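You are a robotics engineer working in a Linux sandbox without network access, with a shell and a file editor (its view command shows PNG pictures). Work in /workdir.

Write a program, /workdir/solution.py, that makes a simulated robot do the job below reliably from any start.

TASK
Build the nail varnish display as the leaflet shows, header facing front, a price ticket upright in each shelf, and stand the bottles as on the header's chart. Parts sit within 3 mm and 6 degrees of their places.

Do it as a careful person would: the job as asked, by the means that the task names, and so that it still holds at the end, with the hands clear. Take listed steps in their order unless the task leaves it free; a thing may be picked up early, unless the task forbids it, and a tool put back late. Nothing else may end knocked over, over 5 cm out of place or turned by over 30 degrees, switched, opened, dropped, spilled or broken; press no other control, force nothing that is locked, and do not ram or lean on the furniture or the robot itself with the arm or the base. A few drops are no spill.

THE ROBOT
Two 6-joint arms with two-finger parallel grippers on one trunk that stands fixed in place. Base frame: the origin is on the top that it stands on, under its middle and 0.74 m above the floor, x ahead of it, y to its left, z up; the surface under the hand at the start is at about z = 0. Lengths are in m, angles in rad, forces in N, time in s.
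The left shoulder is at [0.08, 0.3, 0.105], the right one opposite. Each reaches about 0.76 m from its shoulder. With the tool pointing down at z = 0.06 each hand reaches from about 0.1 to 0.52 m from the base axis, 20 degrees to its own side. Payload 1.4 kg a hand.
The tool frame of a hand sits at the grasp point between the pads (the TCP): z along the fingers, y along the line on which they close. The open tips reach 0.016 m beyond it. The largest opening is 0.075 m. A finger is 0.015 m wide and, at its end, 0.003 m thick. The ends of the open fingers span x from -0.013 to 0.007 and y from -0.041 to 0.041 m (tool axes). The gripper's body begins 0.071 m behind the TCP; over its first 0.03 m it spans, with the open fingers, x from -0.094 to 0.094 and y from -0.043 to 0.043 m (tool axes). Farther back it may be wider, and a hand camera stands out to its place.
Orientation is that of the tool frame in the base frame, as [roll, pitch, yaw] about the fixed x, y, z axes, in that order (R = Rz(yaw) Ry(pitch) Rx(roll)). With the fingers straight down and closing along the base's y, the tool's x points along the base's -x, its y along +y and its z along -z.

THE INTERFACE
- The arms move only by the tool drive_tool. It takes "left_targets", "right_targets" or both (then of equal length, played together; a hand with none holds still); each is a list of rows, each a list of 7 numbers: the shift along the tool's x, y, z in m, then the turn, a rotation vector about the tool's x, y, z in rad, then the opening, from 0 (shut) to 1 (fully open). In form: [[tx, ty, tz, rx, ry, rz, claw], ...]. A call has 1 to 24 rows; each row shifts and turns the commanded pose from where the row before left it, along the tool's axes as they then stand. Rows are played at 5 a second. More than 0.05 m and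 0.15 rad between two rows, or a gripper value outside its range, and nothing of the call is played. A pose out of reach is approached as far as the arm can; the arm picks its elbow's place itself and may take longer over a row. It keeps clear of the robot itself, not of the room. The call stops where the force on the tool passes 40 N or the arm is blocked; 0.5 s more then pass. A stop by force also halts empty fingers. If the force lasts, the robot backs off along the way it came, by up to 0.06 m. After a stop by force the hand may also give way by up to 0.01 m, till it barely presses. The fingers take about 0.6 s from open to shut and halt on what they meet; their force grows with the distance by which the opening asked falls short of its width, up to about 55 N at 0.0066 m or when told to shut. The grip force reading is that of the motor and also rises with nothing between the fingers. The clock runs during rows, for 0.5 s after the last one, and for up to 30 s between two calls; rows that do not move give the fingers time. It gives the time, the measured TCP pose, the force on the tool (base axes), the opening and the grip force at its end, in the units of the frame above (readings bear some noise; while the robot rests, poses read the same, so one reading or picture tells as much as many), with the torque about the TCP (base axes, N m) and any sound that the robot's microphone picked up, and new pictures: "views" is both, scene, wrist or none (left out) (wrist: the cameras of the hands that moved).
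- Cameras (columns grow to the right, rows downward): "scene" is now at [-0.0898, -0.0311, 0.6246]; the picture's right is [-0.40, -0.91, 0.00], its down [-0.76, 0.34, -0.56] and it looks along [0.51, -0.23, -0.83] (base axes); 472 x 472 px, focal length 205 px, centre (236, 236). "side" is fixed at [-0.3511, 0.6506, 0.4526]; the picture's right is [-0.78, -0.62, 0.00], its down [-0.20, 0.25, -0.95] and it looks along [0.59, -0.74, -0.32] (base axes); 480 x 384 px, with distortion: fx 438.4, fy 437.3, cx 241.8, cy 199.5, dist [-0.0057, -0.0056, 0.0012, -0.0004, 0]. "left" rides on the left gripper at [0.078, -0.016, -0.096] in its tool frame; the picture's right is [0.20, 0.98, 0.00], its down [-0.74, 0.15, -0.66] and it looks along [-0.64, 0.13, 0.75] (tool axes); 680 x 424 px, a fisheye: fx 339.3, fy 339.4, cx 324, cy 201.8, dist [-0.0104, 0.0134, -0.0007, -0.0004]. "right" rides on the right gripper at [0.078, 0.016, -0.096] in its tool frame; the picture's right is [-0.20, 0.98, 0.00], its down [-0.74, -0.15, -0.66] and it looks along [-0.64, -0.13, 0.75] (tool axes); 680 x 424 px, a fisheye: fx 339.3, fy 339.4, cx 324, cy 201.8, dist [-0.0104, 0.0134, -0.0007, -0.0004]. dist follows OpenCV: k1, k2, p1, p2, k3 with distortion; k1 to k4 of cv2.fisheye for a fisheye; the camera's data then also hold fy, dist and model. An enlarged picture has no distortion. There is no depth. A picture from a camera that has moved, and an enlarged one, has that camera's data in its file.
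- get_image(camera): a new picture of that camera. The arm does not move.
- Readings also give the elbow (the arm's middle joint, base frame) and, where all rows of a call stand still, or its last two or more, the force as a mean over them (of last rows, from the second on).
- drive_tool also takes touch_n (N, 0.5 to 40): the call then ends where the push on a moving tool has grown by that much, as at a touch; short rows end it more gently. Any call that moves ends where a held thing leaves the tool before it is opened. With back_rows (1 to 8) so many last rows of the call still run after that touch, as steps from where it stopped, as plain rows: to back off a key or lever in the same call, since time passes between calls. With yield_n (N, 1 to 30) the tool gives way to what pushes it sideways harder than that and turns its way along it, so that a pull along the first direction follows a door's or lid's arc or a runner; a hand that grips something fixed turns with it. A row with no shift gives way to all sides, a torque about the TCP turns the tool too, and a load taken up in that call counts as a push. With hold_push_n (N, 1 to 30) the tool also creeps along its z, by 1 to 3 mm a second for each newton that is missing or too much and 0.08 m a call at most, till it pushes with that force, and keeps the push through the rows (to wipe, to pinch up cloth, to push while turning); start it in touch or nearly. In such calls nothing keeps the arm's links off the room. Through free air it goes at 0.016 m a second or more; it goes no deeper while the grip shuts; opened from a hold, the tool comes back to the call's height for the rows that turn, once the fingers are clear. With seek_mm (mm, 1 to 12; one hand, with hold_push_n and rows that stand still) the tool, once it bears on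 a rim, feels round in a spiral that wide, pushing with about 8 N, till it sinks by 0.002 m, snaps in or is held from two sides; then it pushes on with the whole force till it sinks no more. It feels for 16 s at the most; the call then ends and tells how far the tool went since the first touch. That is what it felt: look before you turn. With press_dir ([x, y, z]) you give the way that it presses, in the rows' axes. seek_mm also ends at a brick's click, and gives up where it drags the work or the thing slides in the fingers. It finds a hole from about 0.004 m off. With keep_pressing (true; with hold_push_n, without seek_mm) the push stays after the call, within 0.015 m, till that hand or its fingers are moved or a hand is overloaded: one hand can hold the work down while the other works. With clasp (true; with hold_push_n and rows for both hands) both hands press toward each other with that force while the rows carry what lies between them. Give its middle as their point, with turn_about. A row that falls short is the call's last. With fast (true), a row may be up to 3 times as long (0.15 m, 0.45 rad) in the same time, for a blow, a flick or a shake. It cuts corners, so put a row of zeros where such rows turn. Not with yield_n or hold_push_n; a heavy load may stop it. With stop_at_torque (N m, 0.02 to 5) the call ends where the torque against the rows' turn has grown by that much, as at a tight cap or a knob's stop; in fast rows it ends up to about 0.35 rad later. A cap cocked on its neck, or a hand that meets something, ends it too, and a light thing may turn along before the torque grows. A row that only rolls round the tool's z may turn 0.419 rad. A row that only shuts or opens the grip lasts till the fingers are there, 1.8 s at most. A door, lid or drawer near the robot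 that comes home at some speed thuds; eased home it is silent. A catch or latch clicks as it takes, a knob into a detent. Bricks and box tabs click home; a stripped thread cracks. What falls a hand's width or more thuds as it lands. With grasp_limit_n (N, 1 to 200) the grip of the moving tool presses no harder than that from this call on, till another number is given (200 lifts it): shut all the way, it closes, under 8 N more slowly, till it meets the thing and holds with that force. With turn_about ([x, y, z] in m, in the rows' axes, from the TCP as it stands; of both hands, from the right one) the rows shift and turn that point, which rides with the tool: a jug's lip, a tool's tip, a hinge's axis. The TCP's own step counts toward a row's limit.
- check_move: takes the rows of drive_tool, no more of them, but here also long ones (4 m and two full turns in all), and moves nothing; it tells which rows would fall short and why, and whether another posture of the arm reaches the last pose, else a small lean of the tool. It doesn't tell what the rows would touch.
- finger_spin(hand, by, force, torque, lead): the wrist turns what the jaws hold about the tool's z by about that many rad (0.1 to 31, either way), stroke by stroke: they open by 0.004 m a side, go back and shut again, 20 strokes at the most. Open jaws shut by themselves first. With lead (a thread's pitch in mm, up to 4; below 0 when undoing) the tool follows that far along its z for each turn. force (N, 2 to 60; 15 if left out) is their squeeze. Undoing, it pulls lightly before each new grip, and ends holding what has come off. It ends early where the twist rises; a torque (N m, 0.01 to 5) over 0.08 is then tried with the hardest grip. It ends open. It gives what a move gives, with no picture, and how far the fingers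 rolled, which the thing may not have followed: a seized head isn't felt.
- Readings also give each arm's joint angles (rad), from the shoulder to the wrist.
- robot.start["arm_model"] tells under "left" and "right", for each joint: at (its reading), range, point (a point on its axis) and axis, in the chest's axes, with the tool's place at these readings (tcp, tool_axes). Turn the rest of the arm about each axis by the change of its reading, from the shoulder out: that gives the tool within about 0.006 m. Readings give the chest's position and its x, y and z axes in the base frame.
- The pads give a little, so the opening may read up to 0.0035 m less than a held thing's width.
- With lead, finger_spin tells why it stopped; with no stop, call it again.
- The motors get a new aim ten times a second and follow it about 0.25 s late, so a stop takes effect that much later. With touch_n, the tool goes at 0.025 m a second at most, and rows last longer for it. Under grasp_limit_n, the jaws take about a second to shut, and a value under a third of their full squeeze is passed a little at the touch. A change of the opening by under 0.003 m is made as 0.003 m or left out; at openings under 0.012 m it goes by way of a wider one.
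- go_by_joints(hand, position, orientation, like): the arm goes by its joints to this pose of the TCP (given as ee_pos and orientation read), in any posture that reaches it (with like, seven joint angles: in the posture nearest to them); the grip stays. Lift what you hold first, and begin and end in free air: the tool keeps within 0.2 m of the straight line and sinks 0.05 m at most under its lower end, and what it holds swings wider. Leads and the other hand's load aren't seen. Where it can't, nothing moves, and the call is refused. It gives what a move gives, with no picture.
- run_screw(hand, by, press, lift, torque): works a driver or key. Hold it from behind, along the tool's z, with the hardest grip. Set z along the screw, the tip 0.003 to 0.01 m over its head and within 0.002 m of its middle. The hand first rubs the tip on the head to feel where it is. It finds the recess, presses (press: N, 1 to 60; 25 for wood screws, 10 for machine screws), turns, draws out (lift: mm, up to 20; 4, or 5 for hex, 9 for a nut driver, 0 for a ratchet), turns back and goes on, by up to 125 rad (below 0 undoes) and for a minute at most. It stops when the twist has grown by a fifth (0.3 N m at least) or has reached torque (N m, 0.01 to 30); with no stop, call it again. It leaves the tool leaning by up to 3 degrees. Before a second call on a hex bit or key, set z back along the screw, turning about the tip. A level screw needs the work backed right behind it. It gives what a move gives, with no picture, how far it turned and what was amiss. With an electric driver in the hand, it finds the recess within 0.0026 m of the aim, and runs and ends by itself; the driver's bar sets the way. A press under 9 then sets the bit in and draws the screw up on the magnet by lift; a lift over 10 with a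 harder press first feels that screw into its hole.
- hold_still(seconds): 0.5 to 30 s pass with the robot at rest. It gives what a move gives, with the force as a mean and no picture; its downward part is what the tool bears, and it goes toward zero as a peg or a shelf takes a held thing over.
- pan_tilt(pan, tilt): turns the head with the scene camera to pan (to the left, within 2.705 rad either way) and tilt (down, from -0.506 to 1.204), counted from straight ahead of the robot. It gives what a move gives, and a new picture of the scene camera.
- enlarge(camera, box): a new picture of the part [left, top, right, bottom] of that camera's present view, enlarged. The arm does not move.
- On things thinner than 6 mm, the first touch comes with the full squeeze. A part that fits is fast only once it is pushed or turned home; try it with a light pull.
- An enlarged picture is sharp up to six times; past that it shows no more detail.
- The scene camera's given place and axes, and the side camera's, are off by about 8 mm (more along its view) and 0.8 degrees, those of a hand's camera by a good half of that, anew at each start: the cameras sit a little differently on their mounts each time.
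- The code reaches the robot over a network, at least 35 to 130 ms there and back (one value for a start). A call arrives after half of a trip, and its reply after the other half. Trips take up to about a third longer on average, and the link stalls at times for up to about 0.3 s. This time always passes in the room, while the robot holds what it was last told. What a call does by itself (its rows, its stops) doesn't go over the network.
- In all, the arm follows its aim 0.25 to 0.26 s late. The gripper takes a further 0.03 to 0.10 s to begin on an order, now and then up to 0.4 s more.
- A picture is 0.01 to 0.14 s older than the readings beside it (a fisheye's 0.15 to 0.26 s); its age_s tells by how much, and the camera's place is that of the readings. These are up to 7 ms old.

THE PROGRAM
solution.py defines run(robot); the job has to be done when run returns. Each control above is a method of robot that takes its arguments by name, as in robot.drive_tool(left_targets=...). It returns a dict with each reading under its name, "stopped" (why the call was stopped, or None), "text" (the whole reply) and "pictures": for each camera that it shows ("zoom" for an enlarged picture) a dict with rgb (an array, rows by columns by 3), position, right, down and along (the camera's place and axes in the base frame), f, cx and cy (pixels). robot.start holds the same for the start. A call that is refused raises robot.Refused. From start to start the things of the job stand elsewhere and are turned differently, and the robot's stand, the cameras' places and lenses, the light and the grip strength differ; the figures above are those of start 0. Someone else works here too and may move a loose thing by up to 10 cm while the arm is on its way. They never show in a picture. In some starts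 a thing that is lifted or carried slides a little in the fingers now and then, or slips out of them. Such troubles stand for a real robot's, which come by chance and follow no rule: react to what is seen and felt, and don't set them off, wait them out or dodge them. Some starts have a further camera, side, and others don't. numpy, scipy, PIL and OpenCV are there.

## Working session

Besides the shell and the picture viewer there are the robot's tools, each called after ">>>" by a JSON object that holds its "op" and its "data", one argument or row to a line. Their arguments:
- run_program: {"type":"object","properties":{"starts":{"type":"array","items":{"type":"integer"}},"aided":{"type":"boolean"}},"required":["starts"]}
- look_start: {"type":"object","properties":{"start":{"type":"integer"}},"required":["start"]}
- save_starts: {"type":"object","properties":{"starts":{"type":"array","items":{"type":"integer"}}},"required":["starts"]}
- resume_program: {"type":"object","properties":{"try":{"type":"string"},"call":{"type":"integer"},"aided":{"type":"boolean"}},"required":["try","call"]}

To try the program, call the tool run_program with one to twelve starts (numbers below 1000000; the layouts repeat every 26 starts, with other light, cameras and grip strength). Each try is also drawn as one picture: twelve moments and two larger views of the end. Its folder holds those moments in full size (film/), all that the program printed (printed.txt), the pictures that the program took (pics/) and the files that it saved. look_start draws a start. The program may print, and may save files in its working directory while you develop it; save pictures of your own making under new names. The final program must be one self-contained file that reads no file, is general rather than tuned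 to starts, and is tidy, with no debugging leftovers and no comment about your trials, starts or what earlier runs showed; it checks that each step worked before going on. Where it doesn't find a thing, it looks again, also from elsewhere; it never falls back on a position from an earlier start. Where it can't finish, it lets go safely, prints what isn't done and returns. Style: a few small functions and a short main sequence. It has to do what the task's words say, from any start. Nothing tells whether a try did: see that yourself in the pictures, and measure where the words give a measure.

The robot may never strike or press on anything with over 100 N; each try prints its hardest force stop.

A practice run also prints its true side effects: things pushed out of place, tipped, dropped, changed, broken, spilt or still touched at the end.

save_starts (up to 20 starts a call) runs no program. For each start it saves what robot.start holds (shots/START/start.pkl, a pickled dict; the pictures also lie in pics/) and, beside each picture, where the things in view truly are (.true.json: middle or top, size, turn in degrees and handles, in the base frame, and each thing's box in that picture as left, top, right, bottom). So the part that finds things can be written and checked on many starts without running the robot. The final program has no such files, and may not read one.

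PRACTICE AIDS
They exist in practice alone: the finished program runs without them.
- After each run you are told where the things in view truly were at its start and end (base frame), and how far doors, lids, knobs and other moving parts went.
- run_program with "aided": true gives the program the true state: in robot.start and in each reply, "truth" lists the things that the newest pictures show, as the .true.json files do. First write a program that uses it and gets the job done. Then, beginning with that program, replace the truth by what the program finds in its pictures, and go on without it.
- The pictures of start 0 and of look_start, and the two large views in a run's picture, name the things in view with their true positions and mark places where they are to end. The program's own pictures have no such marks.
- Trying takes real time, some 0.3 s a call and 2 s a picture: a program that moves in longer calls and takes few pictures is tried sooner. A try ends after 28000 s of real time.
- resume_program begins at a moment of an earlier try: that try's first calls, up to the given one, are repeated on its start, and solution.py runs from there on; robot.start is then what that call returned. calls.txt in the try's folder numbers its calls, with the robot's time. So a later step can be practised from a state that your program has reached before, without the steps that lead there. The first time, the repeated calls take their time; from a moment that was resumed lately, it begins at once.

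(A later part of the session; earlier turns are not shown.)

```bash
cd /workdir && cat src/4_arm.py && cat src/2_parts.py
```

```text
# ---------------------------------------------------------------- the arms

UPPER_ARM, FOREARM, WRIST, ELBOW_KINK = .264, .2522, .074, .2403
WRIST_TO_TCP = np.array([.044, 0, .1663])
JOINT_RANGE = np.array([(-2.5, 2.5), (-1.536, 2.059), (ELBOW_KINK + .1, 3.054), (-1.536, 1.536), (-1.536, 1.536), (-2.059, 2.059)])
PARKED = np.array([0, -27, 70, 15, 0, 0]) * DEG
FRICTION = np.array([.25, -.7, .9, -.65, .7, .55]) * DEG  # dead band of each joint, signed to shake against each other
SWING = np.outer([1.4, 1.4, 1.4, 1, .6, .2, -.1, -.4, -.4, -.4], np.eye(6)[0]) * DEG  # takes up the first joint's wide play
STIFFNESS = np.array([8, 8, 8, 2, 1, 1])  # of the joints, relative to each other
WIDEST, LENS, MOST_ROWS = 75 * MM, np.array([.078, 0, -.096]), 24


def link_poses(joints):
    """Upper arm, forearm, wrist and tool, from a point on the turning axis at shoulder height."""
    q = np.moveaxis(np.asarray(joints), -1, 0)[..., None]
    upper = frame(turn=Z * q[0]) @ frame(X * .02, Y * q[1])
    fore = upper @ frame(Z * UPPER_ARM, Y * (q[2] - ELBOW_KINK))
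    wrist = fore @ frame(Z * FOREARM, Y * (q[3] + ELBOW_KINK))
    return upper, fore, wrist, wrist @ frame(Z * WRIST, -X * q[4]) @ frame(turn=Z * q[5]) @ frame(WRIST_TO_TCP)


def joints_for(tool):
    """The inverse of link_poses; a pose out of reach gives a straight elbow."""
    axes = tool[..., :3, :3]
    x, y, z = np.moveaxis(tool[..., :3, 3] - axes @ WRIST_TO_TCP, -1, 0)
    swing = np.arctan2(y, x)
    cos, sin = np.cos(swing)[..., None], np.sin(swing)[..., None]
    out, side, up = cos * axes[..., 0, :] + sin * axes[..., 1, :], cos * axes[..., 1, :] - sin * axes[..., 0, :], axes[..., 2, :]
    pitch = np.arctan2(out[..., 2], up[..., 2]) % (2 * np.pi)
    across = np.cos(pitch)[..., None] * out - np.sin(pitch)[..., None] * up
    r, h = np.hypot(x, y) - .02 - WRIST * np.sin(pitch), z - WRIST * np.cos(pitch)
    bend = np.arccos(np.clip((r * r + h * h - UPPER_ARM ** 2 - FOREARM ** 2) / (2 * UPPER_ARM * FOREARM), -1, 1))
    shoulder = np.arctan2(r, h) - np.arctan2(FOREARM * np.sin(bend), UPPER_ARM + FOREARM * np.cos(bend))
    return np.stack([swing, shoulder, bend + ELBOW_KINK, pitch - shoulder - bend - ELBOW_KINK,
                     np.arcsin(np.clip(side[..., 2], -1, 1)), np.arctan2(-across[..., 1], across[..., 0])], -1)


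def row_of_balls(a, b, radius):
    count = int(np.linalg.norm(np.subtract(b, a)) / max(1.4 * radius, 4)) + 2
    return np.c_[np.linspace(a, b, count), np.full(count, radius)] * MM


def hand_balls(side):
    """The gripper's body, its motor and the camera on its stalk."""
    body = [row_of_balls((x, -29, -76), (x, 29, -76), 15) for x in (-82, -60, -44, -26, -7)]
    return np.vstack(body + [row_of_balls((-44, 0, -110), (-44, 0, -175), 31), row_of_balls((-85, -8, -102), (-85, 8, -102), 16),
                             row_of_balls((-15, 0, -125), (70, side * 15, -114), 8), np.array([89, side * 18, -110, 19]) * MM])


FINGER_ROWS = ((14.5, -4, 1.5), (9, -9, 2), (2, -16, 2.5), (-6, -23, 3.2), (-15, -31, 4.8), (-26, -40, 7), (-38, -52, 10),
               (-52, -75, 13), (-61, -9, 17))
FINGER_BALLS = np.vstack([row_of_balls((7 - r, way * r, z), (back, way * r, z), r) for z, back, r in FINGER_ROWS for way in (-1, 1)])
ARM_BALLS = (row_of_balls((0, 0, -60), (0, 0, 0), 50), row_of_balls((0, 0, 50), (0, 0, 264), 40),
             row_of_balls((-45, 0, 30), (0, 0, 252), 42), row_of_balls((-55, 0, 74), (55, 0, 74), 33))
STAND_BALLS, INNER_BALLS = len(ARM_BALLS[0]) + 1, sum(map(len, ARM_BALLS))
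MAST = boxes_of([(-45, 45, -45, 45, 0, 30), (-200, 25, -35, 35, 0, 700)])
# The robot keeps these balls on its hand away from its mast, its stands' plates and its upper arm.
GUARD_BALLS = np.array([(-22, 0, -18, 51), (-40, 0, -78, 70), (90, 0, -110, 22)]) * MM
GUARDED = np.vstack([MAST, boxes_of([(-103, 103, y - 115, y + 115, 0, 56) for y in (-300, 300)])])
GUARDED_ARM = np.vstack([row_of_balls((-20, 0, -10), (-20, 0, 0), 75), row_of_balls((0, 0, 50), (0, 0, 264), 44)])


def pose_of(reply, hand):
    return frame(reply[hand + '_ee_pos'], Rotation.from_euler('xyz', reply[hand + '_orientation']).as_rotvec())


class Arm:
    """One arm. Its joints and tool pose are the true ones, as far as the calibration knows them.

    The errors are six numbers each for its stand, its camera's mount, its joints, and the joints' passing play.
    The bias is the shift and turn that make up for how the tool trails its aim.
    """

    def __init__(self, robot, name, errors):
        self.robot, self.name, self.errors, self.hand = robot, name, errors, hand_balls(1 if name == 'right' else -1)
        points = np.array(robot.start['arm_model'][name]['point'])
        self.shoulder = frame(np.r_[points[0, :2], points[1, 2]] + robot.start['chest position'])
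        self.opening, self.load, self.hold, self.bias, self.calibrated = WIDEST, None, None, np.zeros(6), False
        self.read(robot.start)
        self.aim, self.adrift, self.pinch = self.reading, False, None

    def read(self, reply):
        self.reading = pose_of(reply, self.name)
        self.gap, self.force = reply[self.name + '_finger_gap'], np.array(reply[self.name + '_force'])
        if self.load:
            self.load.pose = self.tool @ self.hold

    @property
    def stand(self):
        return self.shoulder @ twist(self.errors[:6])

    @property
    def misreading(self):
        return self.errors[12:18] + self.errors[18:]

    @property
    def joints(self):
        return joints_for(inv(self.shoulder) @ self.reading) + self.misreading

    @property
    def aimed(self):
        return joints_for(nudged(inv(self.shoulder) @ self.aim, -self.bias)) + self.misreading

    @property
    def tool(self):
        return self.tool_at(self.joints)

    def tool_at(self, joints):
        return self.stand @ link_poses(joints)[3]

    def solve(self, tools):
        return joints_for(inv(self.stand) @ tools)

    def solve_leaning(self, tools, pivots, most):
        """Joints for the tool poses; where the wrist needs it, the hand is tipped outward about the pivots, by no more than most."""
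        axes = unit(np.cross(pivots - self.stand[:3, 3], Z))
        joints = np.array([self.solve(frame(pivots, axes * lean) @ frame(-pivots) @ tools) for lean in np.linspace(0, most, 5)])
        return np.take_along_axis(joints, np.minimum(self.leeway(joints), 4 * DEG).argmax(0)[None, ..., None], 0)[0]

    def leeway(self, joints):
        """How far, in rad, the joints are from their stops, from a straight elbow and from a wrist over the shoulder."""
        read = joints - self.misreading
        slopes = np.sin(np.cumsum(read[..., 1:4], -1) - [0, ELBOW_KINK, 0])
        straight = np.maximum(np.minimum(joints, read)[..., 2] - ELBOW_KINK, 0) ** 2 / 2 - DEG
        room = np.minimum(read - JOINT_RANGE[:, 0], JOINT_RANGE[:, 1] - read).min(-1)
        return np.minimum(np.minimum(room, straight), 4 * slopes @ [UPPER_ARM, FOREARM, WRIST])

    def guard_room(self, joints):
        """How far the hand is from where the robot would stop it for coming too near to itself."""
        upper, *_, tool = link_poses(joints - self.misreading)
        centres = apply(self.shoulder @ nudged(tool, self.bias), GUARD_BALLS[:, :3])
        other = np.diag([1, -1, 1, 1]) @ self.shoulder @ link_poses(PARKED)[0]
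        to_arms = [(np.linalg.norm(apply(inv(link), centres)[..., None, :] - GUARDED_ARM[:, :3], axis=-1) - GUARDED_ARM[:, 3]).min(-1)
                   for link in (self.shoulder @ upper, other)]
        return (np.min([*to_arms, box_distance(centres, GUARDED)], 0) - GUARD_BALLS[:, 3]).min(-1)

    def balls(self, joints, gap, laden=False):
        """Centres and radii of balls that cover the stand, the arm, the hand, the load if asked, and the fingers."""
        links = [self.stand @ pose for pose in link_poses(joints)]
        tool = links[-1]
        parts = [*zip([np.broadcast_to(self.stand, tool.shape)] + links, ARM_BALLS + (self.hand,)), (tool, FINGER_BALLS)]
        if laden and self.load:
            parts.insert(-1, (tool @ self.hold, SHAPES[self.load.kind].balls))
        centres = [apply(pose, balls[:, :3]) for pose, balls in parts]
        centres[-1] += np.sign(FINGER_BALLS[:, 1:2]) * (np.asarray(gap)[..., None] / 2 * tool[..., :3, 1])[..., None, :]
        return np.concatenate(centres, -2), np.concatenate([balls[:, 3] for _, balls in parts])

    def true_camera(self, given):
        """The true pose of a hand camera's picture, from the pose that came with it."""
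        lens = frame(apply(inv(self.reading), given[:3, 3]))
        return self.tool @ lens @ twist(self.errors[6:12]) @ inv(lens) @ inv(self.reading) @ given

    def rows_to(self, aims):
        """The rows toward these poses, with long steps divided, and the pose after each of them."""
        steps = [self.aim]
        for aim in aims:
            step = offset(steps[-1], aim)
            for left in range(int(max(np.linalg.norm(step[:3]) / .048, np.linalg.norm(step[3:]) / .145)) + 1, 0, -1):
                steps.append(steps[-1] @ twist(offset(steps[-1], aim) / left))
        opening = float(np.clip(self.opening / WIDEST, 0, 1))
        return [[*map(float, offset(a, b)), opening] for a, b in zip(steps, steps[1:])], steps[1:]

    def play(self, path, **options):
        """Sends a row for each set of joints, with the shortest call first. A few rows that would fall short are left out."""
        asked = joints_for(nudged(link_poses(np.array(path) - self.misreading)[3], self.bias))
        aims, left_out = list(self.shoulder @ link_poses(np.clip(asked, *JOINT_RANGE.T))[3]), 0
        while aims:
            rows, aims = self.rows_to(aims)
            count = (len(rows) - 1) % MOST_ROWS + 1
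            targets = {self.name + '_targets': rows[:count]}
            short = re.search(r'fall short: rows? (\d+)', self.robot.check_move(**targets)['text'])
            if short:
                left_out += 1
                if left_out > 12 or int(short[1]) == len(aims):
                    raise Trouble(f'the {self.name} arm cannot go there')
                del aims[int(short[1]) - 1]
                continue
            reply = self.robot.drive_tool(**targets, **options)
            self.read(reply)
            self.aim, aims = self.reading if reply['stopped'] else aims[count - 1], aims[count:]
            if reply['stopped']:
                raise Trouble(f'{self.name} arm: {reply["stopped"]}')
            self.adrift |= 'out of reach' in reply['text']
            if self.adrift and self.guard_room(self.joints) > 3 * MM:
                self.take_aim(reply)

    def take_aim(self, reply):
        """After a row has fallen short, the commanded pose is unknown; this sets it to where the tool is."""
        with suppress(self.robot.Refused):
            self.read(self.robot.go_by_joints(hand=self.name, position=list(reply[self.name + '_ee_pos']),
                                              orientation=list(reply[self.name + '_orientation'])))
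            self.aim, self.adrift = pose_of(reply, self.name), False

    def glide(self, path, shake=1.):
        """Follows a path. A shake on every joint takes the friction out of them; it fades at the end and rests between calls."""
        sizes = np.broadcast_to(shake, len(path))
        sizes = np.r_[sizes[0] / 2, sizes[1:], sizes[-1] * np.array([.85, .7, .55, .4] if sizes[-1] else []), 0, 0]
        sizes[::-MOST_ROWS] = 0
        path = np.array([*path] + [path[-1]] * (len(sizes) - len(path)))
        shaken = path + (2.7 * sizes * (-1) ** np.arange(len(path)))[:, None] * FRICTION
        self.play(np.where(self.guard_room(shaken)[:, None] > 0, shaken, path))

    def line(self, step, *poses, swing=0):
        """Joints along the straight ways from where the tool is through these poses; at the first, the arm may swing in from a side."""
        legs = []
        for start, end in zip((self.tool, *poses), poses):
            move = offset(start, end)
            count = int(np.hypot(np.linalg.norm(move[:3]), .2 * np.linalg.norm(move[3:])) / step) + 1
            legs.append(self.solve(start @ twist(np.linspace(0, 1, count + 1)[1:, None] * move)))
        return np.vstack(legs[:1] + [legs[0][-1] + swing * SWING] * abs(swing) + legs[1:])

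    def give(self):
        """How the joints yield to a push on the load from below, for each metre that the load is raised by it."""
        heights = (self.tool_at(self.joints + 1e-4 * np.eye(7, 6)) @ self.hold)[:, 2, 3]
        slopes = (heights[:6] - heights[6]) / 1e-4
        return slopes / STIFFNESS / (slopes ** 2 / STIFFNESS).sum()

    def settle(self, goal, tolerance, swing=0):
        """Glides to a tool pose nearby, in free air, and learns the bias that brings the tool exactly there."""
        for gain in (.8, .5, .35):
            self.glide(self.line(4.5 * MM, *[goal] * 4, swing=swing))
            miss, limits = offset(self.tool, goal), np.repeat([12 * MM, 2 * DEG], 3)
            size = np.linalg.norm(miss[:3]) + .05 * np.linalg.norm(miss[3:])
            miss = (miss.reshape(2, 3) @ self.tool[:3, :3].T).ravel()
            self.bias = np.clip(self.bias + gain * min(1, size / (2 * MM)) * miss, -limits, limits)
            if size < tolerance:
                break

    def holds(self, width):
        return self.gap > max(width / 4, width - 5 * MM)

    def grip(self, opening, force=200):
        self.opening = opening
        self.play([self.aimed] * (3 if force > 55 else 7), grasp_limit_n=force)

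# ---------------------------------------------------------------- the parts

class Shape:
    """A part's drawing: edges to look for and how crisp they are, boxes that it fills, points that show its colour."""

    def __init__(self, tint, tinted, holder=(), crisp=1.):
        self.tint, self.tinted, self.holder, self.crisp = tint, np.array(tinted) * MM, boxes_of(holder), crisp
        self.edges, self.boxes, self.balls = np.zeros((0, 13)), NO_BOXES, np.zeros((0, 4))

    def edge(self, a, b, face, other_face, rounding=0):
        a, b = np.array(a, float), np.array(b, float)
        count = max(1, int(np.linalg.norm(b - a) / 2))
        rest = np.r_[unit(b - a), face, other_face, rounding * MM]
        self.edges = np.vstack([self.edges] + [np.r_[(a + (b - a) * (k + .5) / count) * MM, rest] for k in range(count)])

    def mark(self, points, face):
            self.edge(a, b, face, face)

    def prism(self, outline, axis, low, high, rounding=0):
        """An anticlockwise outline drawn out along an axis; a third number thins that corner."""
        def corner(point, level):
            return np.insert(np.array(point[:2], float), axis, np.sign(level) * point[2] / 2 if point[2:] else level)

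        def outward(a, b):
            return unit(np.insert([b[1] - a[1], a[0] - b[0]], axis, 0.))

        for before, a, b in zip(outline[-1:] + outline, outline, outline[1:] + outline[:1]):
            for level, face in ((high, np.eye(3)[axis]), (low, -np.eye(3)[axis])):
                self.edge(corner(a, level), corner(b, level), face, outward(a, b), rounding)
            if (a[0] - before[0]) * (b[1] - a[1]) > (a[1] - before[1]) * (b[0] - a[0]):
                self.edge(corner(a, low), corner(a, high), outward(before, a), outward(a, b), rounding)

    def fill(self, *spans):
        box = boxes_of(spans)[0]
        radius = box[3:6].min()
        counts = np.ceil(2 * (box[3:6] - radius) / max(radius, 14 * MM)).astype(int) + 1
        centres = box[:3] + grid(*(np.linspace(-h, h, n) for h, n in zip(box[3:6] - radius, counts)))
        self.boxes = np.vstack([self.boxes, box])
        self.balls = np.vstack([self.balls, np.c_[centres, np.full(len(centres), radius)]])

    def block(self, x0, x1, y0, y1, z0, z1, rounding=0):
        self.fill(x0, x1, y0, y1, z0, z1)
        self.prism([(x0, y0), (x1, y0), (x1, y1), (x0, y1)], 2, z0, z1, rounding)


def rectangle(x, y, half_x, half_y, z):
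    return [(x + i * half_x, y + j * half_y, z) for i, j in ((-1, -1), (1, -1), (1, 1), (-1, 1), (-1, -1))]


def arc(x, y, z, radius, start=0, end=360, pieces=24):
    return [(x + radius * np.cos(a), y + radius * np.sin(a), z) for a in np.linspace(start, end, pieces + 1) * DEG]


def base_shape():
    shape = Shape('pink', grid((-40, -20, 0, 20, 40), (-77,), (6,)))
    shape.block(-94.9, 94.9, -86.9, 86.9, 0, 6, 1.3)
    for x in (-70, 70):
        for wall, cap in ((-7.2, -83.7), (3, 79.7)):
            shape.block(x + wall, x + wall + 4.2, -79.7, 79.7, 6, 24.1, 1.3)
            shape.block(x - 7.2, x + 7.2, cap, cap + 4, 6, 24.8, 1.3)
    shape.mark(rectangle(0, -77.05, 50, 9.05, 6.45), Z)
    return shape


def side_shape():
    shape = Shape('purple', [(0, y, z) for y, top in ((-74, 22), (-50, 31), (-28, 48), (-4, 59), (18, 76), (42, 87), (75, 108))
                             for z in np.linspace(21, top, top // 25 + 1)], (-28, 28, -64, 64, -6, 18), .83)
    outline = [(-79, 2.5), (-76.5, 0), (76.5, 0), (79, 2.5), (79, 112), (73.1, 112), (71.5, 110.4), (71.5, 92),
               (67.5, 92), (67.5, 110.4), (65.9, 112), (60, 112)]
    for back, front, tab, z in ((60, 13, 42, 80), (13, -33, -4, 52), (-33, -79, -50, 24)):
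        outline += [(back, z), (tab + 7, z), (tab + 7, z + 6.2), (tab + 4.5, z + 11.2, 2), (tab - 4.5, z + 11.2, 2),
                    (tab - 7, z + 6.2), (tab - 7, z), (front, z)]
        shape.fill(-2.5, 2.5, front, back, 0, z)
        shape.fill(-2, 2, tab - 6, tab + 6, z, z + 11)
    shape.fill(-2.5, 2.5, 60, 79, 0, 92)
    for y in (60, 71.5):
        shape.fill(-2.5, 2.5, y, y + 7.5, 92, 112)
    shape.prism(outline, 0, -2.5, 2.5)
    return shape


def shelf_shape():
    shape = Shape('white', grid((-80, -58, -20, 20, 58, 80), (-8, 16), (16,)))
    shape.block(-86, 86, -21.5, 21.5, 0, 16)
    shape.mark(rectangle(0, -15.5, 25.9, 1.7, 16), Z)
    for x in (-70, 70):
        shape.mark(rectangle(x, 6, 3.2, 7.7, 16), Z)
    for x in (-40, 0, 40):
        shape.mark(arc(x, 6, 14.8, 12.65, pieces=36), Z)
    return shape


def header_shape():
    shape = Shape('pink', [*grid((-75, -35, 5, 40, 75), [0], (40, 65)), *grid((-75, -57, -39, -21), [0], (79, 127))],
                  (-53, 53, -18, 18, -6, 20))
    outline = [(-86, 0)]
    for x in (-70, 70):
        outline += [(x - 5.8, 0), (x - 3.3, 2.5), (x - 3.3, 8), (x + 3.3, 8), (x + 3.3, 2.5), (x + 5.8, 0)]
    shape.prism(outline + [(86, 0), (86, 129.6), (80.6, 135), (-80.6, 135), (-86, 129.6)], 1, -1.5, 1.5)
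    shape.fill(-86, 86, -1.5, 1.5, 0, 135)
    for outline in [rectangle(48, 102.15, 30, 26.15, 0)] + [arc(x, z, 0, 7.2, pieces=16) for x, _, z in CHART / MM]:
        shape.mark([(x, -1.6, z) for x, z, _ in outline], -Y)
    return shape


def ticket_shape():
    shape = Shape('yellow', grid((-20, 0, 20), (0,), (17, 30)), (-17, 17, -25, 25, -6, 12))
    shape.prism([(-25, 2.4), (-22.6, 0), (22.6, 0), (25, 2.4), (25, 33.5), (-25, 33.5)], 1, -1, 1)
    shape.fill(-25, 25, -1, 1, 0, 33.5)
    return shape


def bottle_shape():
    """Drawn as it looks from its -y side; it is turned to face each camera."""
    shape = Shape('any', [(0, 0, 50)], crisp=.93)
    lines = [arc(0, 0, 65.5, 7.14, 0, 180, 12), arc(0, 0, 66, 5.87), arc(0, 0, 37.6, 7.27, 195, 345, 10),
             arc(0, 0, 2.2, 11.8, 180, 360, 14), arc(0, 0, 30.9, 12, 0, 40, 4), arc(0, 0, 30.9, 12, 140, 180, 4)]
    for way in (-1, 1):
        lines += [[(way * 7.27, 0, 39), (way * 7.14, 0, 65)], [(way * 12, 0, 3), (way * 12, 0, 30)]]
    for line in lines:
        shape.mark(line, (0, -.6, .8))
    shape.fill(-11, 11, -11, 11, 0, 37)
    shape.fill(-7, 7, -7, 7, 37, 66)
    return shape


# The chart's dots on the header, and the seats on the base in the leaflet's order: bottles from the back row on.
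CHART = np.array([(x, -1.6, z) for z in (118.2, 102, 85.8) for x in (30, 48, 66)]) * MM
SHELVES = [(0, -56, 30), (0, -10, 58), (0, 36, 86)]
SEATS = {'side': [(-70, 0, 6), (70, 0, 6)], 'shelf': SHELVES, 'header': [(0, 69.5, 90)],
         'ticket': [(0, y - 15.5, z + 6) for _, y, z in SHELVES[::-1]],
         'bottle': [(x, y + 6, z + 6) for _, y, z in SHELVES[::-1] for x in (-40, 0, 40)]}
SEATS = {kind: frame(np.array(places) * MM) for kind, places in SEATS.items()}
SHAPES = {'base': base_shape(), 'side': side_shape(), 'shelf': shelf_shape(), 'header': header_shape(),
          'ticket': ticket_shape(), 'bottle': bottle_shape()}
COUNTS = {'base': 1, **{kind: len(seats) for kind, seats in SEATS.items()}}
STEPS = [(kind, number) for kind in SEATS for number in range(COUNTS[kind])]
VARNISH = np.vstack([grid((-3, 3), (-3, 3), [66]), grid((-5, 0, 5), [-11.5], (12, 20, 27))]) * MM  # where a bottle shows its colour


def rest_height(kind):
    return 6 * MM if len(SHAPES[kind].holder) else 0
```

```bash
cd /workdir && grep -n "MOVE header" runs/042_start215/log.txt | head; awk '/MOVE header 0/{f=1} f' runs/042_start215/log.txt | head -120 | cut -c1-170; echo ...; tail -30 runs/042_start215/log.txt | cut -c1-200
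```

```text
112: 663  573 c361 MOVE header 0 left 2.3 (520 -16 5 y-91) -> (440 -132 90 y-87) pad(-45 0 115) w3 tilt 80
 663  573 c361 MOVE header 0 left 2.3 (520 -16 5 y-91) -> (440 -132 90 y-87) pad(-45 0 115) w3 tilt 80
 673  588 c370 look 061 left he:0.54/0.78 
 677  596 c376   settle 6 4.3 3.1 1.4 -0.2 0.1 0.3 bias -0.9 -2.0 2.0 -0.4 -0.2 -0.2
 688  610 c385 look 062 left he*:0.55/0.68 si1:0.82/0.27 si0:0.85/0.18 
 688  610 c385   gap 2.1 hold 1.1 -0.0 3.0 -0.2 -0.1 -0.1
 694  615 c388 look 063 left he*:0.55/0.68 
 706  625 c393 look 064 left he*:0.55/0.68 
 717  634 c397    peck goal 12 0.7 1.0 27.7 1.3 -0.9 -0.2 aside [0. 0.] way 0
 719  634 c398 look 065 left he*:0.56/0.68 
 719  634 c398    peck goal 12 1.3 0.9 27.7 1.3 -1.2 -0.1 aside [0. 0.] way 0
 737  648 c406    peck goal 12 0.1 1.0 27.7 1.5 -0.8 -0.0 aside [-0.2 -0.3] way 0
 738  648 c407 look 066 left he*:0.54/0.68 
 738  648 c407    peck goal 12 0.5 1.0 27.8 1.5 -1.1 -0.1 aside [-0.2 -0.3] way 0
 757  663 c415    peck goal 12 -0.5 -0.6 25.8 1.3 -0.7 -0.2 aside [ 0.1 -0.9] way 0
 759  663 c416 look 067 left he*:0.56/0.68 
 759  663 c416    peck goal 12 -0.2 -0.4 25.5 1.4 -0.9 -0.3 aside [ 0.1 -0.9] way 0
 779  678 c424    peck goal 12 -1.3 -0.5 26.0 1.3 -0.6 -0.1 aside [ 0.  -0.8] way 0
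 781  678 c425 look 068 left he*:0.55/0.68 
 781  678 c425    peck goal 12 -1.1 -0.4 26.4 1.3 -0.6 0.0 aside [ 0.  -0.8] way 0
 801  693 c433    peck goal 12 -0.0 -0.5 23.2 1.2 -0.4 -0.1 aside [ 1.4 -0.2] way 0
 803  693 c434 look 069 left he*:0.55/0.69 
 803  693 c434    peck goal 12 0.0 -0.7 23.1 1.1 -0.3 -0.1 aside [ 1.4 -0.2] way 0
 815  700 c438   lower 25.2 calls 46
 821  703 c441 look 070 left he*:0.55/0.68 
 838  718 c447   settle 6 -4.5 0.2 -1.9 -0.3 -0.3 0.3 bias 0.3 -0.9 4.8 -0.6 -0.8 -0.1
 839  718 c448 look 071 left he*:0.55/0.68 
 851  726 c452    peck goal 12 -1.0 -0.2 16.5 0.4 -0.2 0.0 aside [0. 0.] way 0
 853  726 c453 look 072 left he*:0.55/0.69 
 853  726 c453    peck goal 12 -1.3 0.0 16.6 0.3 0.0 -0.0 aside [0. 0.] way 0
 871  737 c459    peck goal 4 0.4 0.0 10.8 0.8 -0.4 -0.2 aside [0. 0.] way 0
 873  737 c460 look 073 left he*:0.56/0.68 
 873  737 c460    peck goal 4 0.5 0.1 10.8 0.8 -0.5 -0.2 aside [0. 0.] way 0
 903  752 c468    peck goal 12 -1.5 -0.7 11.2 -0.2 0.2 -0.0 aside [-0.   0.2] way 0
 909  756 c470    peck goal 4 0.7 -0.3 11.1 0.5 -0.5 -0.4 aside [-0.   0.2] way 0
 911  756 c471 look 074 left he*:0.55/0.68 
 911  756 c471    peck goal 4 0.5 -0.3 10.8 0.4 -0.5 -0.4 aside [-0.   0.2] way 0
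 940  771 c479    peck goal 12 -1.7 -0.9 14.4 -0.1 0.1 -0.0 aside [-0.5  0.8] way 0
 947  774 c481    peck goal 4 -0.0 -0.4 10.7 0.4 -0.4 -0.3 aside [-0.5  0.8] way 0
 949  774 c482 look 075 left he*:0.55/0.68 
 949  774 c482    peck goal 4 -0.3 -0.6 10.5 0.4 -0.2 -0.3 aside [-0.5  0.8] way 0
 980  789 c490    peck goal 12 -1.6 -0.8 10.5 -0.4 0.2 -0.2 aside [-0.7  0.6] way 0
 987  792 c492    peck goal 4 -0.1 -0.3 10.9 0.3 -0.4 -0.3 aside [-0.7  0.6] way 0
 988  792 c493 look 076 left he*:0.56/0.68 
 988  792 c493    peck goal 4 0.3 -0.5 10.9 0.3 -0.6 -0.3 aside [-0.7  0.6] way 0
1017  807 c501    peck goal 12 -2.0 -1.4 12.5 -0.1 0.1 -0.1 aside [-0.1 -0.6] way 0
1023  811 c503    peck goal 4 -0.3 -0.7 10.6 0.5 -0.4 -0.3 aside [-0.1 -0.6] way 0
1025  811 c504 look 077 left he*:0.55/0.68 
1025  811 c504    peck goal 4 -0.1 -0.8 10.7 0.5 -0.4 -0.3 aside [-0.1 -0.6] way 0
1039  818 c508   lower 7.8 calls 61
1046  822 c511 look 078 left he*:0.56/0.68 
1067  837 c518 look 079 left he*:0.55/0.68 
1080  845 c522    peck goal 12 -1.5 -0.8 18.7 0.5 -0.4 -0.1 aside [0. 0.] way 0
1082  845 c523 look 080 left he*:0.55/0.68 
1082  845 c523    peck goal 12 -1.6 -0.9 18.5 0.5 -0.4 -0.3 aside [0. 0.] way 0
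1106  860 c531    peck goal 12 -0.1 -0.1 19.1 0.7 -0.2 -0.1 aside [0.4 0.2] way 0
1108  860 c532 look 081 left he*:0.56/0.68 
1108  860 c532    peck goal 12 -0.1 0.1 19.1 0.8 -0.3 0.0 aside [0.4 0.2] way 0
1133  874 c540    peck goal 12 -0.4 -0.4 16.8 0.2 -0.1 -0.0 aside [0.6 0.4] way 0
1134  874 c541 look 082 left he*:0.56/0.68 
1134  874 c541    peck goal 12 -0.5 -0.8 16.6 0.1 -0.0 -0.1 aside [0.6 0.4] way 0
1158  889 c549    peck goal 12 0.5 -0.9 17.7 0.2 -0.2 -0.1 aside [1.  0.8] way 0
1159  889 c550 look 083 left he*:0.56/0.68 
1159  889 c550    peck goal 12 0.8 -0.9 17.8 0.2 -0.3 -0.1 aside [1.  0.8] way 0
1182  903 c558    peck goal 12 2.1 -0.2 19.2 0.4 -0.2 -0.1 aside [1.5 1.5] way 0
1183  903 c559 look 084 left he*:0.55/0.68 
1183  903 c559    peck goal 12 1.9 -0.1 19.4 0.4 0.1 0.0 aside [1.5 1.5] way 0
1196  910 c563   lower 17.8 calls 46
1202  913 c566 look 085 left he*:0.55/0.68 
1213  923 c571 look 086 left he*:0.55/0.68 
1227  932 c575    peck goal 12 -1.2 -0.7 18.3 0.4 -0.3 0.0 aside [0. 0.] way 0
1229  932 c576 look 087 left he*:0.55/0.67 
1229  932 c576    peck goal 12 -1.4 -0.6 18.2 0.4 -0.6 -0.0 aside [0. 0.] way 0
1252  946 c584    peck goal 12 1.0 -0.0 19.8 0.8 -0.4 -0.1 aside [0.7 0.5] way 0
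1254  946 c585 look 088 left he*:0.55/0.68 
1254  946 c585    peck goal 12 1.0 -0.1 19.7 0.8 -0.3 -0.2 aside [0.7 0.5] way 0
1276  960 c593    peck goal 12 -0.9 -0.3 16.5 0.5 -0.2 -0.0 aside [0.5 0.2] way 0
1278  960 c594 look 089 left he*:0.55/0.67 
1278  960 c594    peck goal 12 -0.6 -0.5 16.4 0.5 -0.3 -0.1 aside [0.5 0.2] way 0
1302  975 c602    peck goal 12 1.1 -0.9 18.3 0.5 -0.3 -0.4 aside [1.1 0.6] way 0
1303  975 c603 look 090 left he*:0.55/0.68 
1303  975 c603    peck goal 12 1.0 -0.6 18.5 0.5 -0.2 -0.2 aside [1.1 0.6] way 0
1325  989 c611    peck goal 12 1.0 -0.3 18.6 0.6 -0.2 -0.1 aside [1.  1.1] way 0
1326  989 c612 look 091 left he*:0.55/0.68 
1326  989 c612    peck goal 12 0.7 -0.3 18.6 0.6 -0.2 -0.1 aside [1.  1.1] way 0
1337  996 c616   lower 18.9 calls 46
1341  999 c618 TROUBLE in place the header does not go in
1342  999 c619 look 092 left he*:0.55/0.68 
1342  999 c619   gap 2.1 hold 0.0 -0.0 0.0 0.0 -0.0 -0.0
1347 1004 c622 look 093 left he*:0.55/0.68 
1358 1013 c627 look 094 left he*:0.55/0.68 
1368 1022 c631    peck goal 12 -1.9 -1.1 17.5 0.4 -0.2 -0.0 aside [0. 0.] way 0
1369 1022 c632 look 095 left he*:0.55/0.68 
1369 1022 c632    peck goal 12 -2.1 -0.8 17.6 0.5 -0.5 -0.1 aside [0. 0.] way 0
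1391 1036 c640    peck goal 12 0.3 -0.7 19.5 0.5 -0.3 -0.2 aside [0.9 0.5] way 0
1392 1036 c641 look 096 left he*:0.55/0.68 
1392 1036 c641    peck goal 12 0.6 -0.9 19.3 0.5 -0.3 -0.1 aside [0.9 0.5] way 0
1416 1050 c649    peck goal 12 -0.8 -1.0 16.5 0.2 -0.1 -0.1 aside [0.7 0.8] way 0
1418 1050 c650 look 097 left he*:0.55/0.68 
1418 1050 c650    peck goal 12 -0.8 -1.0 16.6 0.2 0.0 -0.1 aside [0.7 0.8] way 0
1435 1061 c656    peck goal 4 0.5 -0.4 11.1 0.7 -0.3 -0.2 aside [0.7 0.8] way 0
1437 1061 c657 look 098 left he*:0.55/0.68 
1437 1061 c657    peck goal 4 0.6 -0.3 11.3 0.7 -0.3 -0.1 aside [0.7 0.8] way 0
1458 1076 c665    peck goal 12 -1.0 -0.7 13.3 0.1 -0.1 -0.1 aside [0.2 0.7] way 0
1463 1079 c667    peck goal 4 -0.1 0.0 11.4 0.5 -0.5 -0.3 aside [0.2 0.7] way 0
1465 1079 c668 look 099 left he*:0.54/0.68 
1465 1079 c668    peck goal 4 -0.6 -0.4 11.4 0.5 -0.3 -0.4 aside [0.2 0.7] way 0
1487 1094 c676    peck goal 12 -0.2 -1.2 15.4 0.2 -0.0 0.0 aside [ 1.2 -0.4] way 0
1488 1094 c677 look 100 left he*:0.55/0.67 
1488 1094 c677    peck goal 12 -0.1 -0.8 15.5 0.2 0.0 -0.0 aside [ 1.2 -0.4] way 0
1504 1104 c683    peck goal 4 1.0 -0.4 11.6 0.9 -0.4 -0.1 aside [ 1.2 -0.4] way 0
1506 1104 c684 look 101 left he*:0.55/0.68 
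1506 1104 c684    peck goal 4 1.4 -0.5 11.4 1.0 -0.7 -0.1 aside [ 1.2 -0.4] way 0
1517 1112 c688   lower 10.1 calls 62
1524 1115 c691 look 102 left he*:0.55/0.68 
1539 1130 c698 look 103 left he*:0.55/0.68 
1549 1138 c702    peck goal 12 -0.3 0.5 18.3 0.9 -0.3 0.0 aside [0. 0.] way 0
1551 1138 c703 look 104 left he*:0.55/0.68 
1551 1138 c703    peck goal 12 0.2 -0.0 18.8 0.8 -0.2 -0.0 aside [0. 0.] way 0
1578 1153 c711    peck goal 12 -1.4 -0.8 17.4 0.9 -0.3 0.1 aside [ 0.1 -0.5] way 0
1580 1153 c712 look 105 left he*:0.55/0.68 
...
2985 2232 c1366   lower 23.2 calls 46
2988 2235 c1368 TROUBLE in place the header does not go in
2990 2235 c1369 look 192 left he*:0.56/0.68 
2990 2235 c1369 CRASH Traceback (most recent call last):
  File "/workdir/dev.py", line 98, in dev_run
    try: exec(compile(SRC,'run','exec'),vars(core),dict(world=w,robot=w.robot))
         ~~~~^^^^^^^^^^^^^^^^^^^^^^^^^^^^^^^^^^^^^^^^^^^^^^^^^^^^^^^^^^^^^^^^^^
  File "run", line 5, in <module>
    in the robot's base frame; the parts' drawings are in mm.
            ^^^^^^^^^^^^^^^^^^^^^^^^^^^^^^^^^^^^^^^
  File "/workdir/dev.py", line 55, in g
    try: r=f(*a,**k)
           ~^^^^^^^^
  File "/workdir/core.py", line 1801, in persist
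    if step(world, *details):
       ~~~~^^^^^^^^^^^^^^^^^
  File "/workdir/core.py", line 1830, in fill_seat
    carry(world, next_move(world, things, world.seat(kind, number), number))
    ~~~~~^^^^^^^^^^^^^^^^^^^^^^^^^^^^^^^^^^^^^^^^^^^^^^^^^^^^^^^^^^^^^^^^^^^
  File "/workdir/dev.py", line 55, in g
    try: r=f(*a,**k)
           ~^^^^^^^^
  File "/workdir/core.py", line 1699, in carry
    move = next_try(world, move, home, tries)
  File "/workdir/core.py", line 1688, in next_try
    return relay(world, move.thing) if move.thing in world.movable() else retry
                                                                          ^^^^^
UnboundLocalError: cannot access local variable 'retry' where it is not associated with a value

2990 2235 c1369 CHECKPOINT
```

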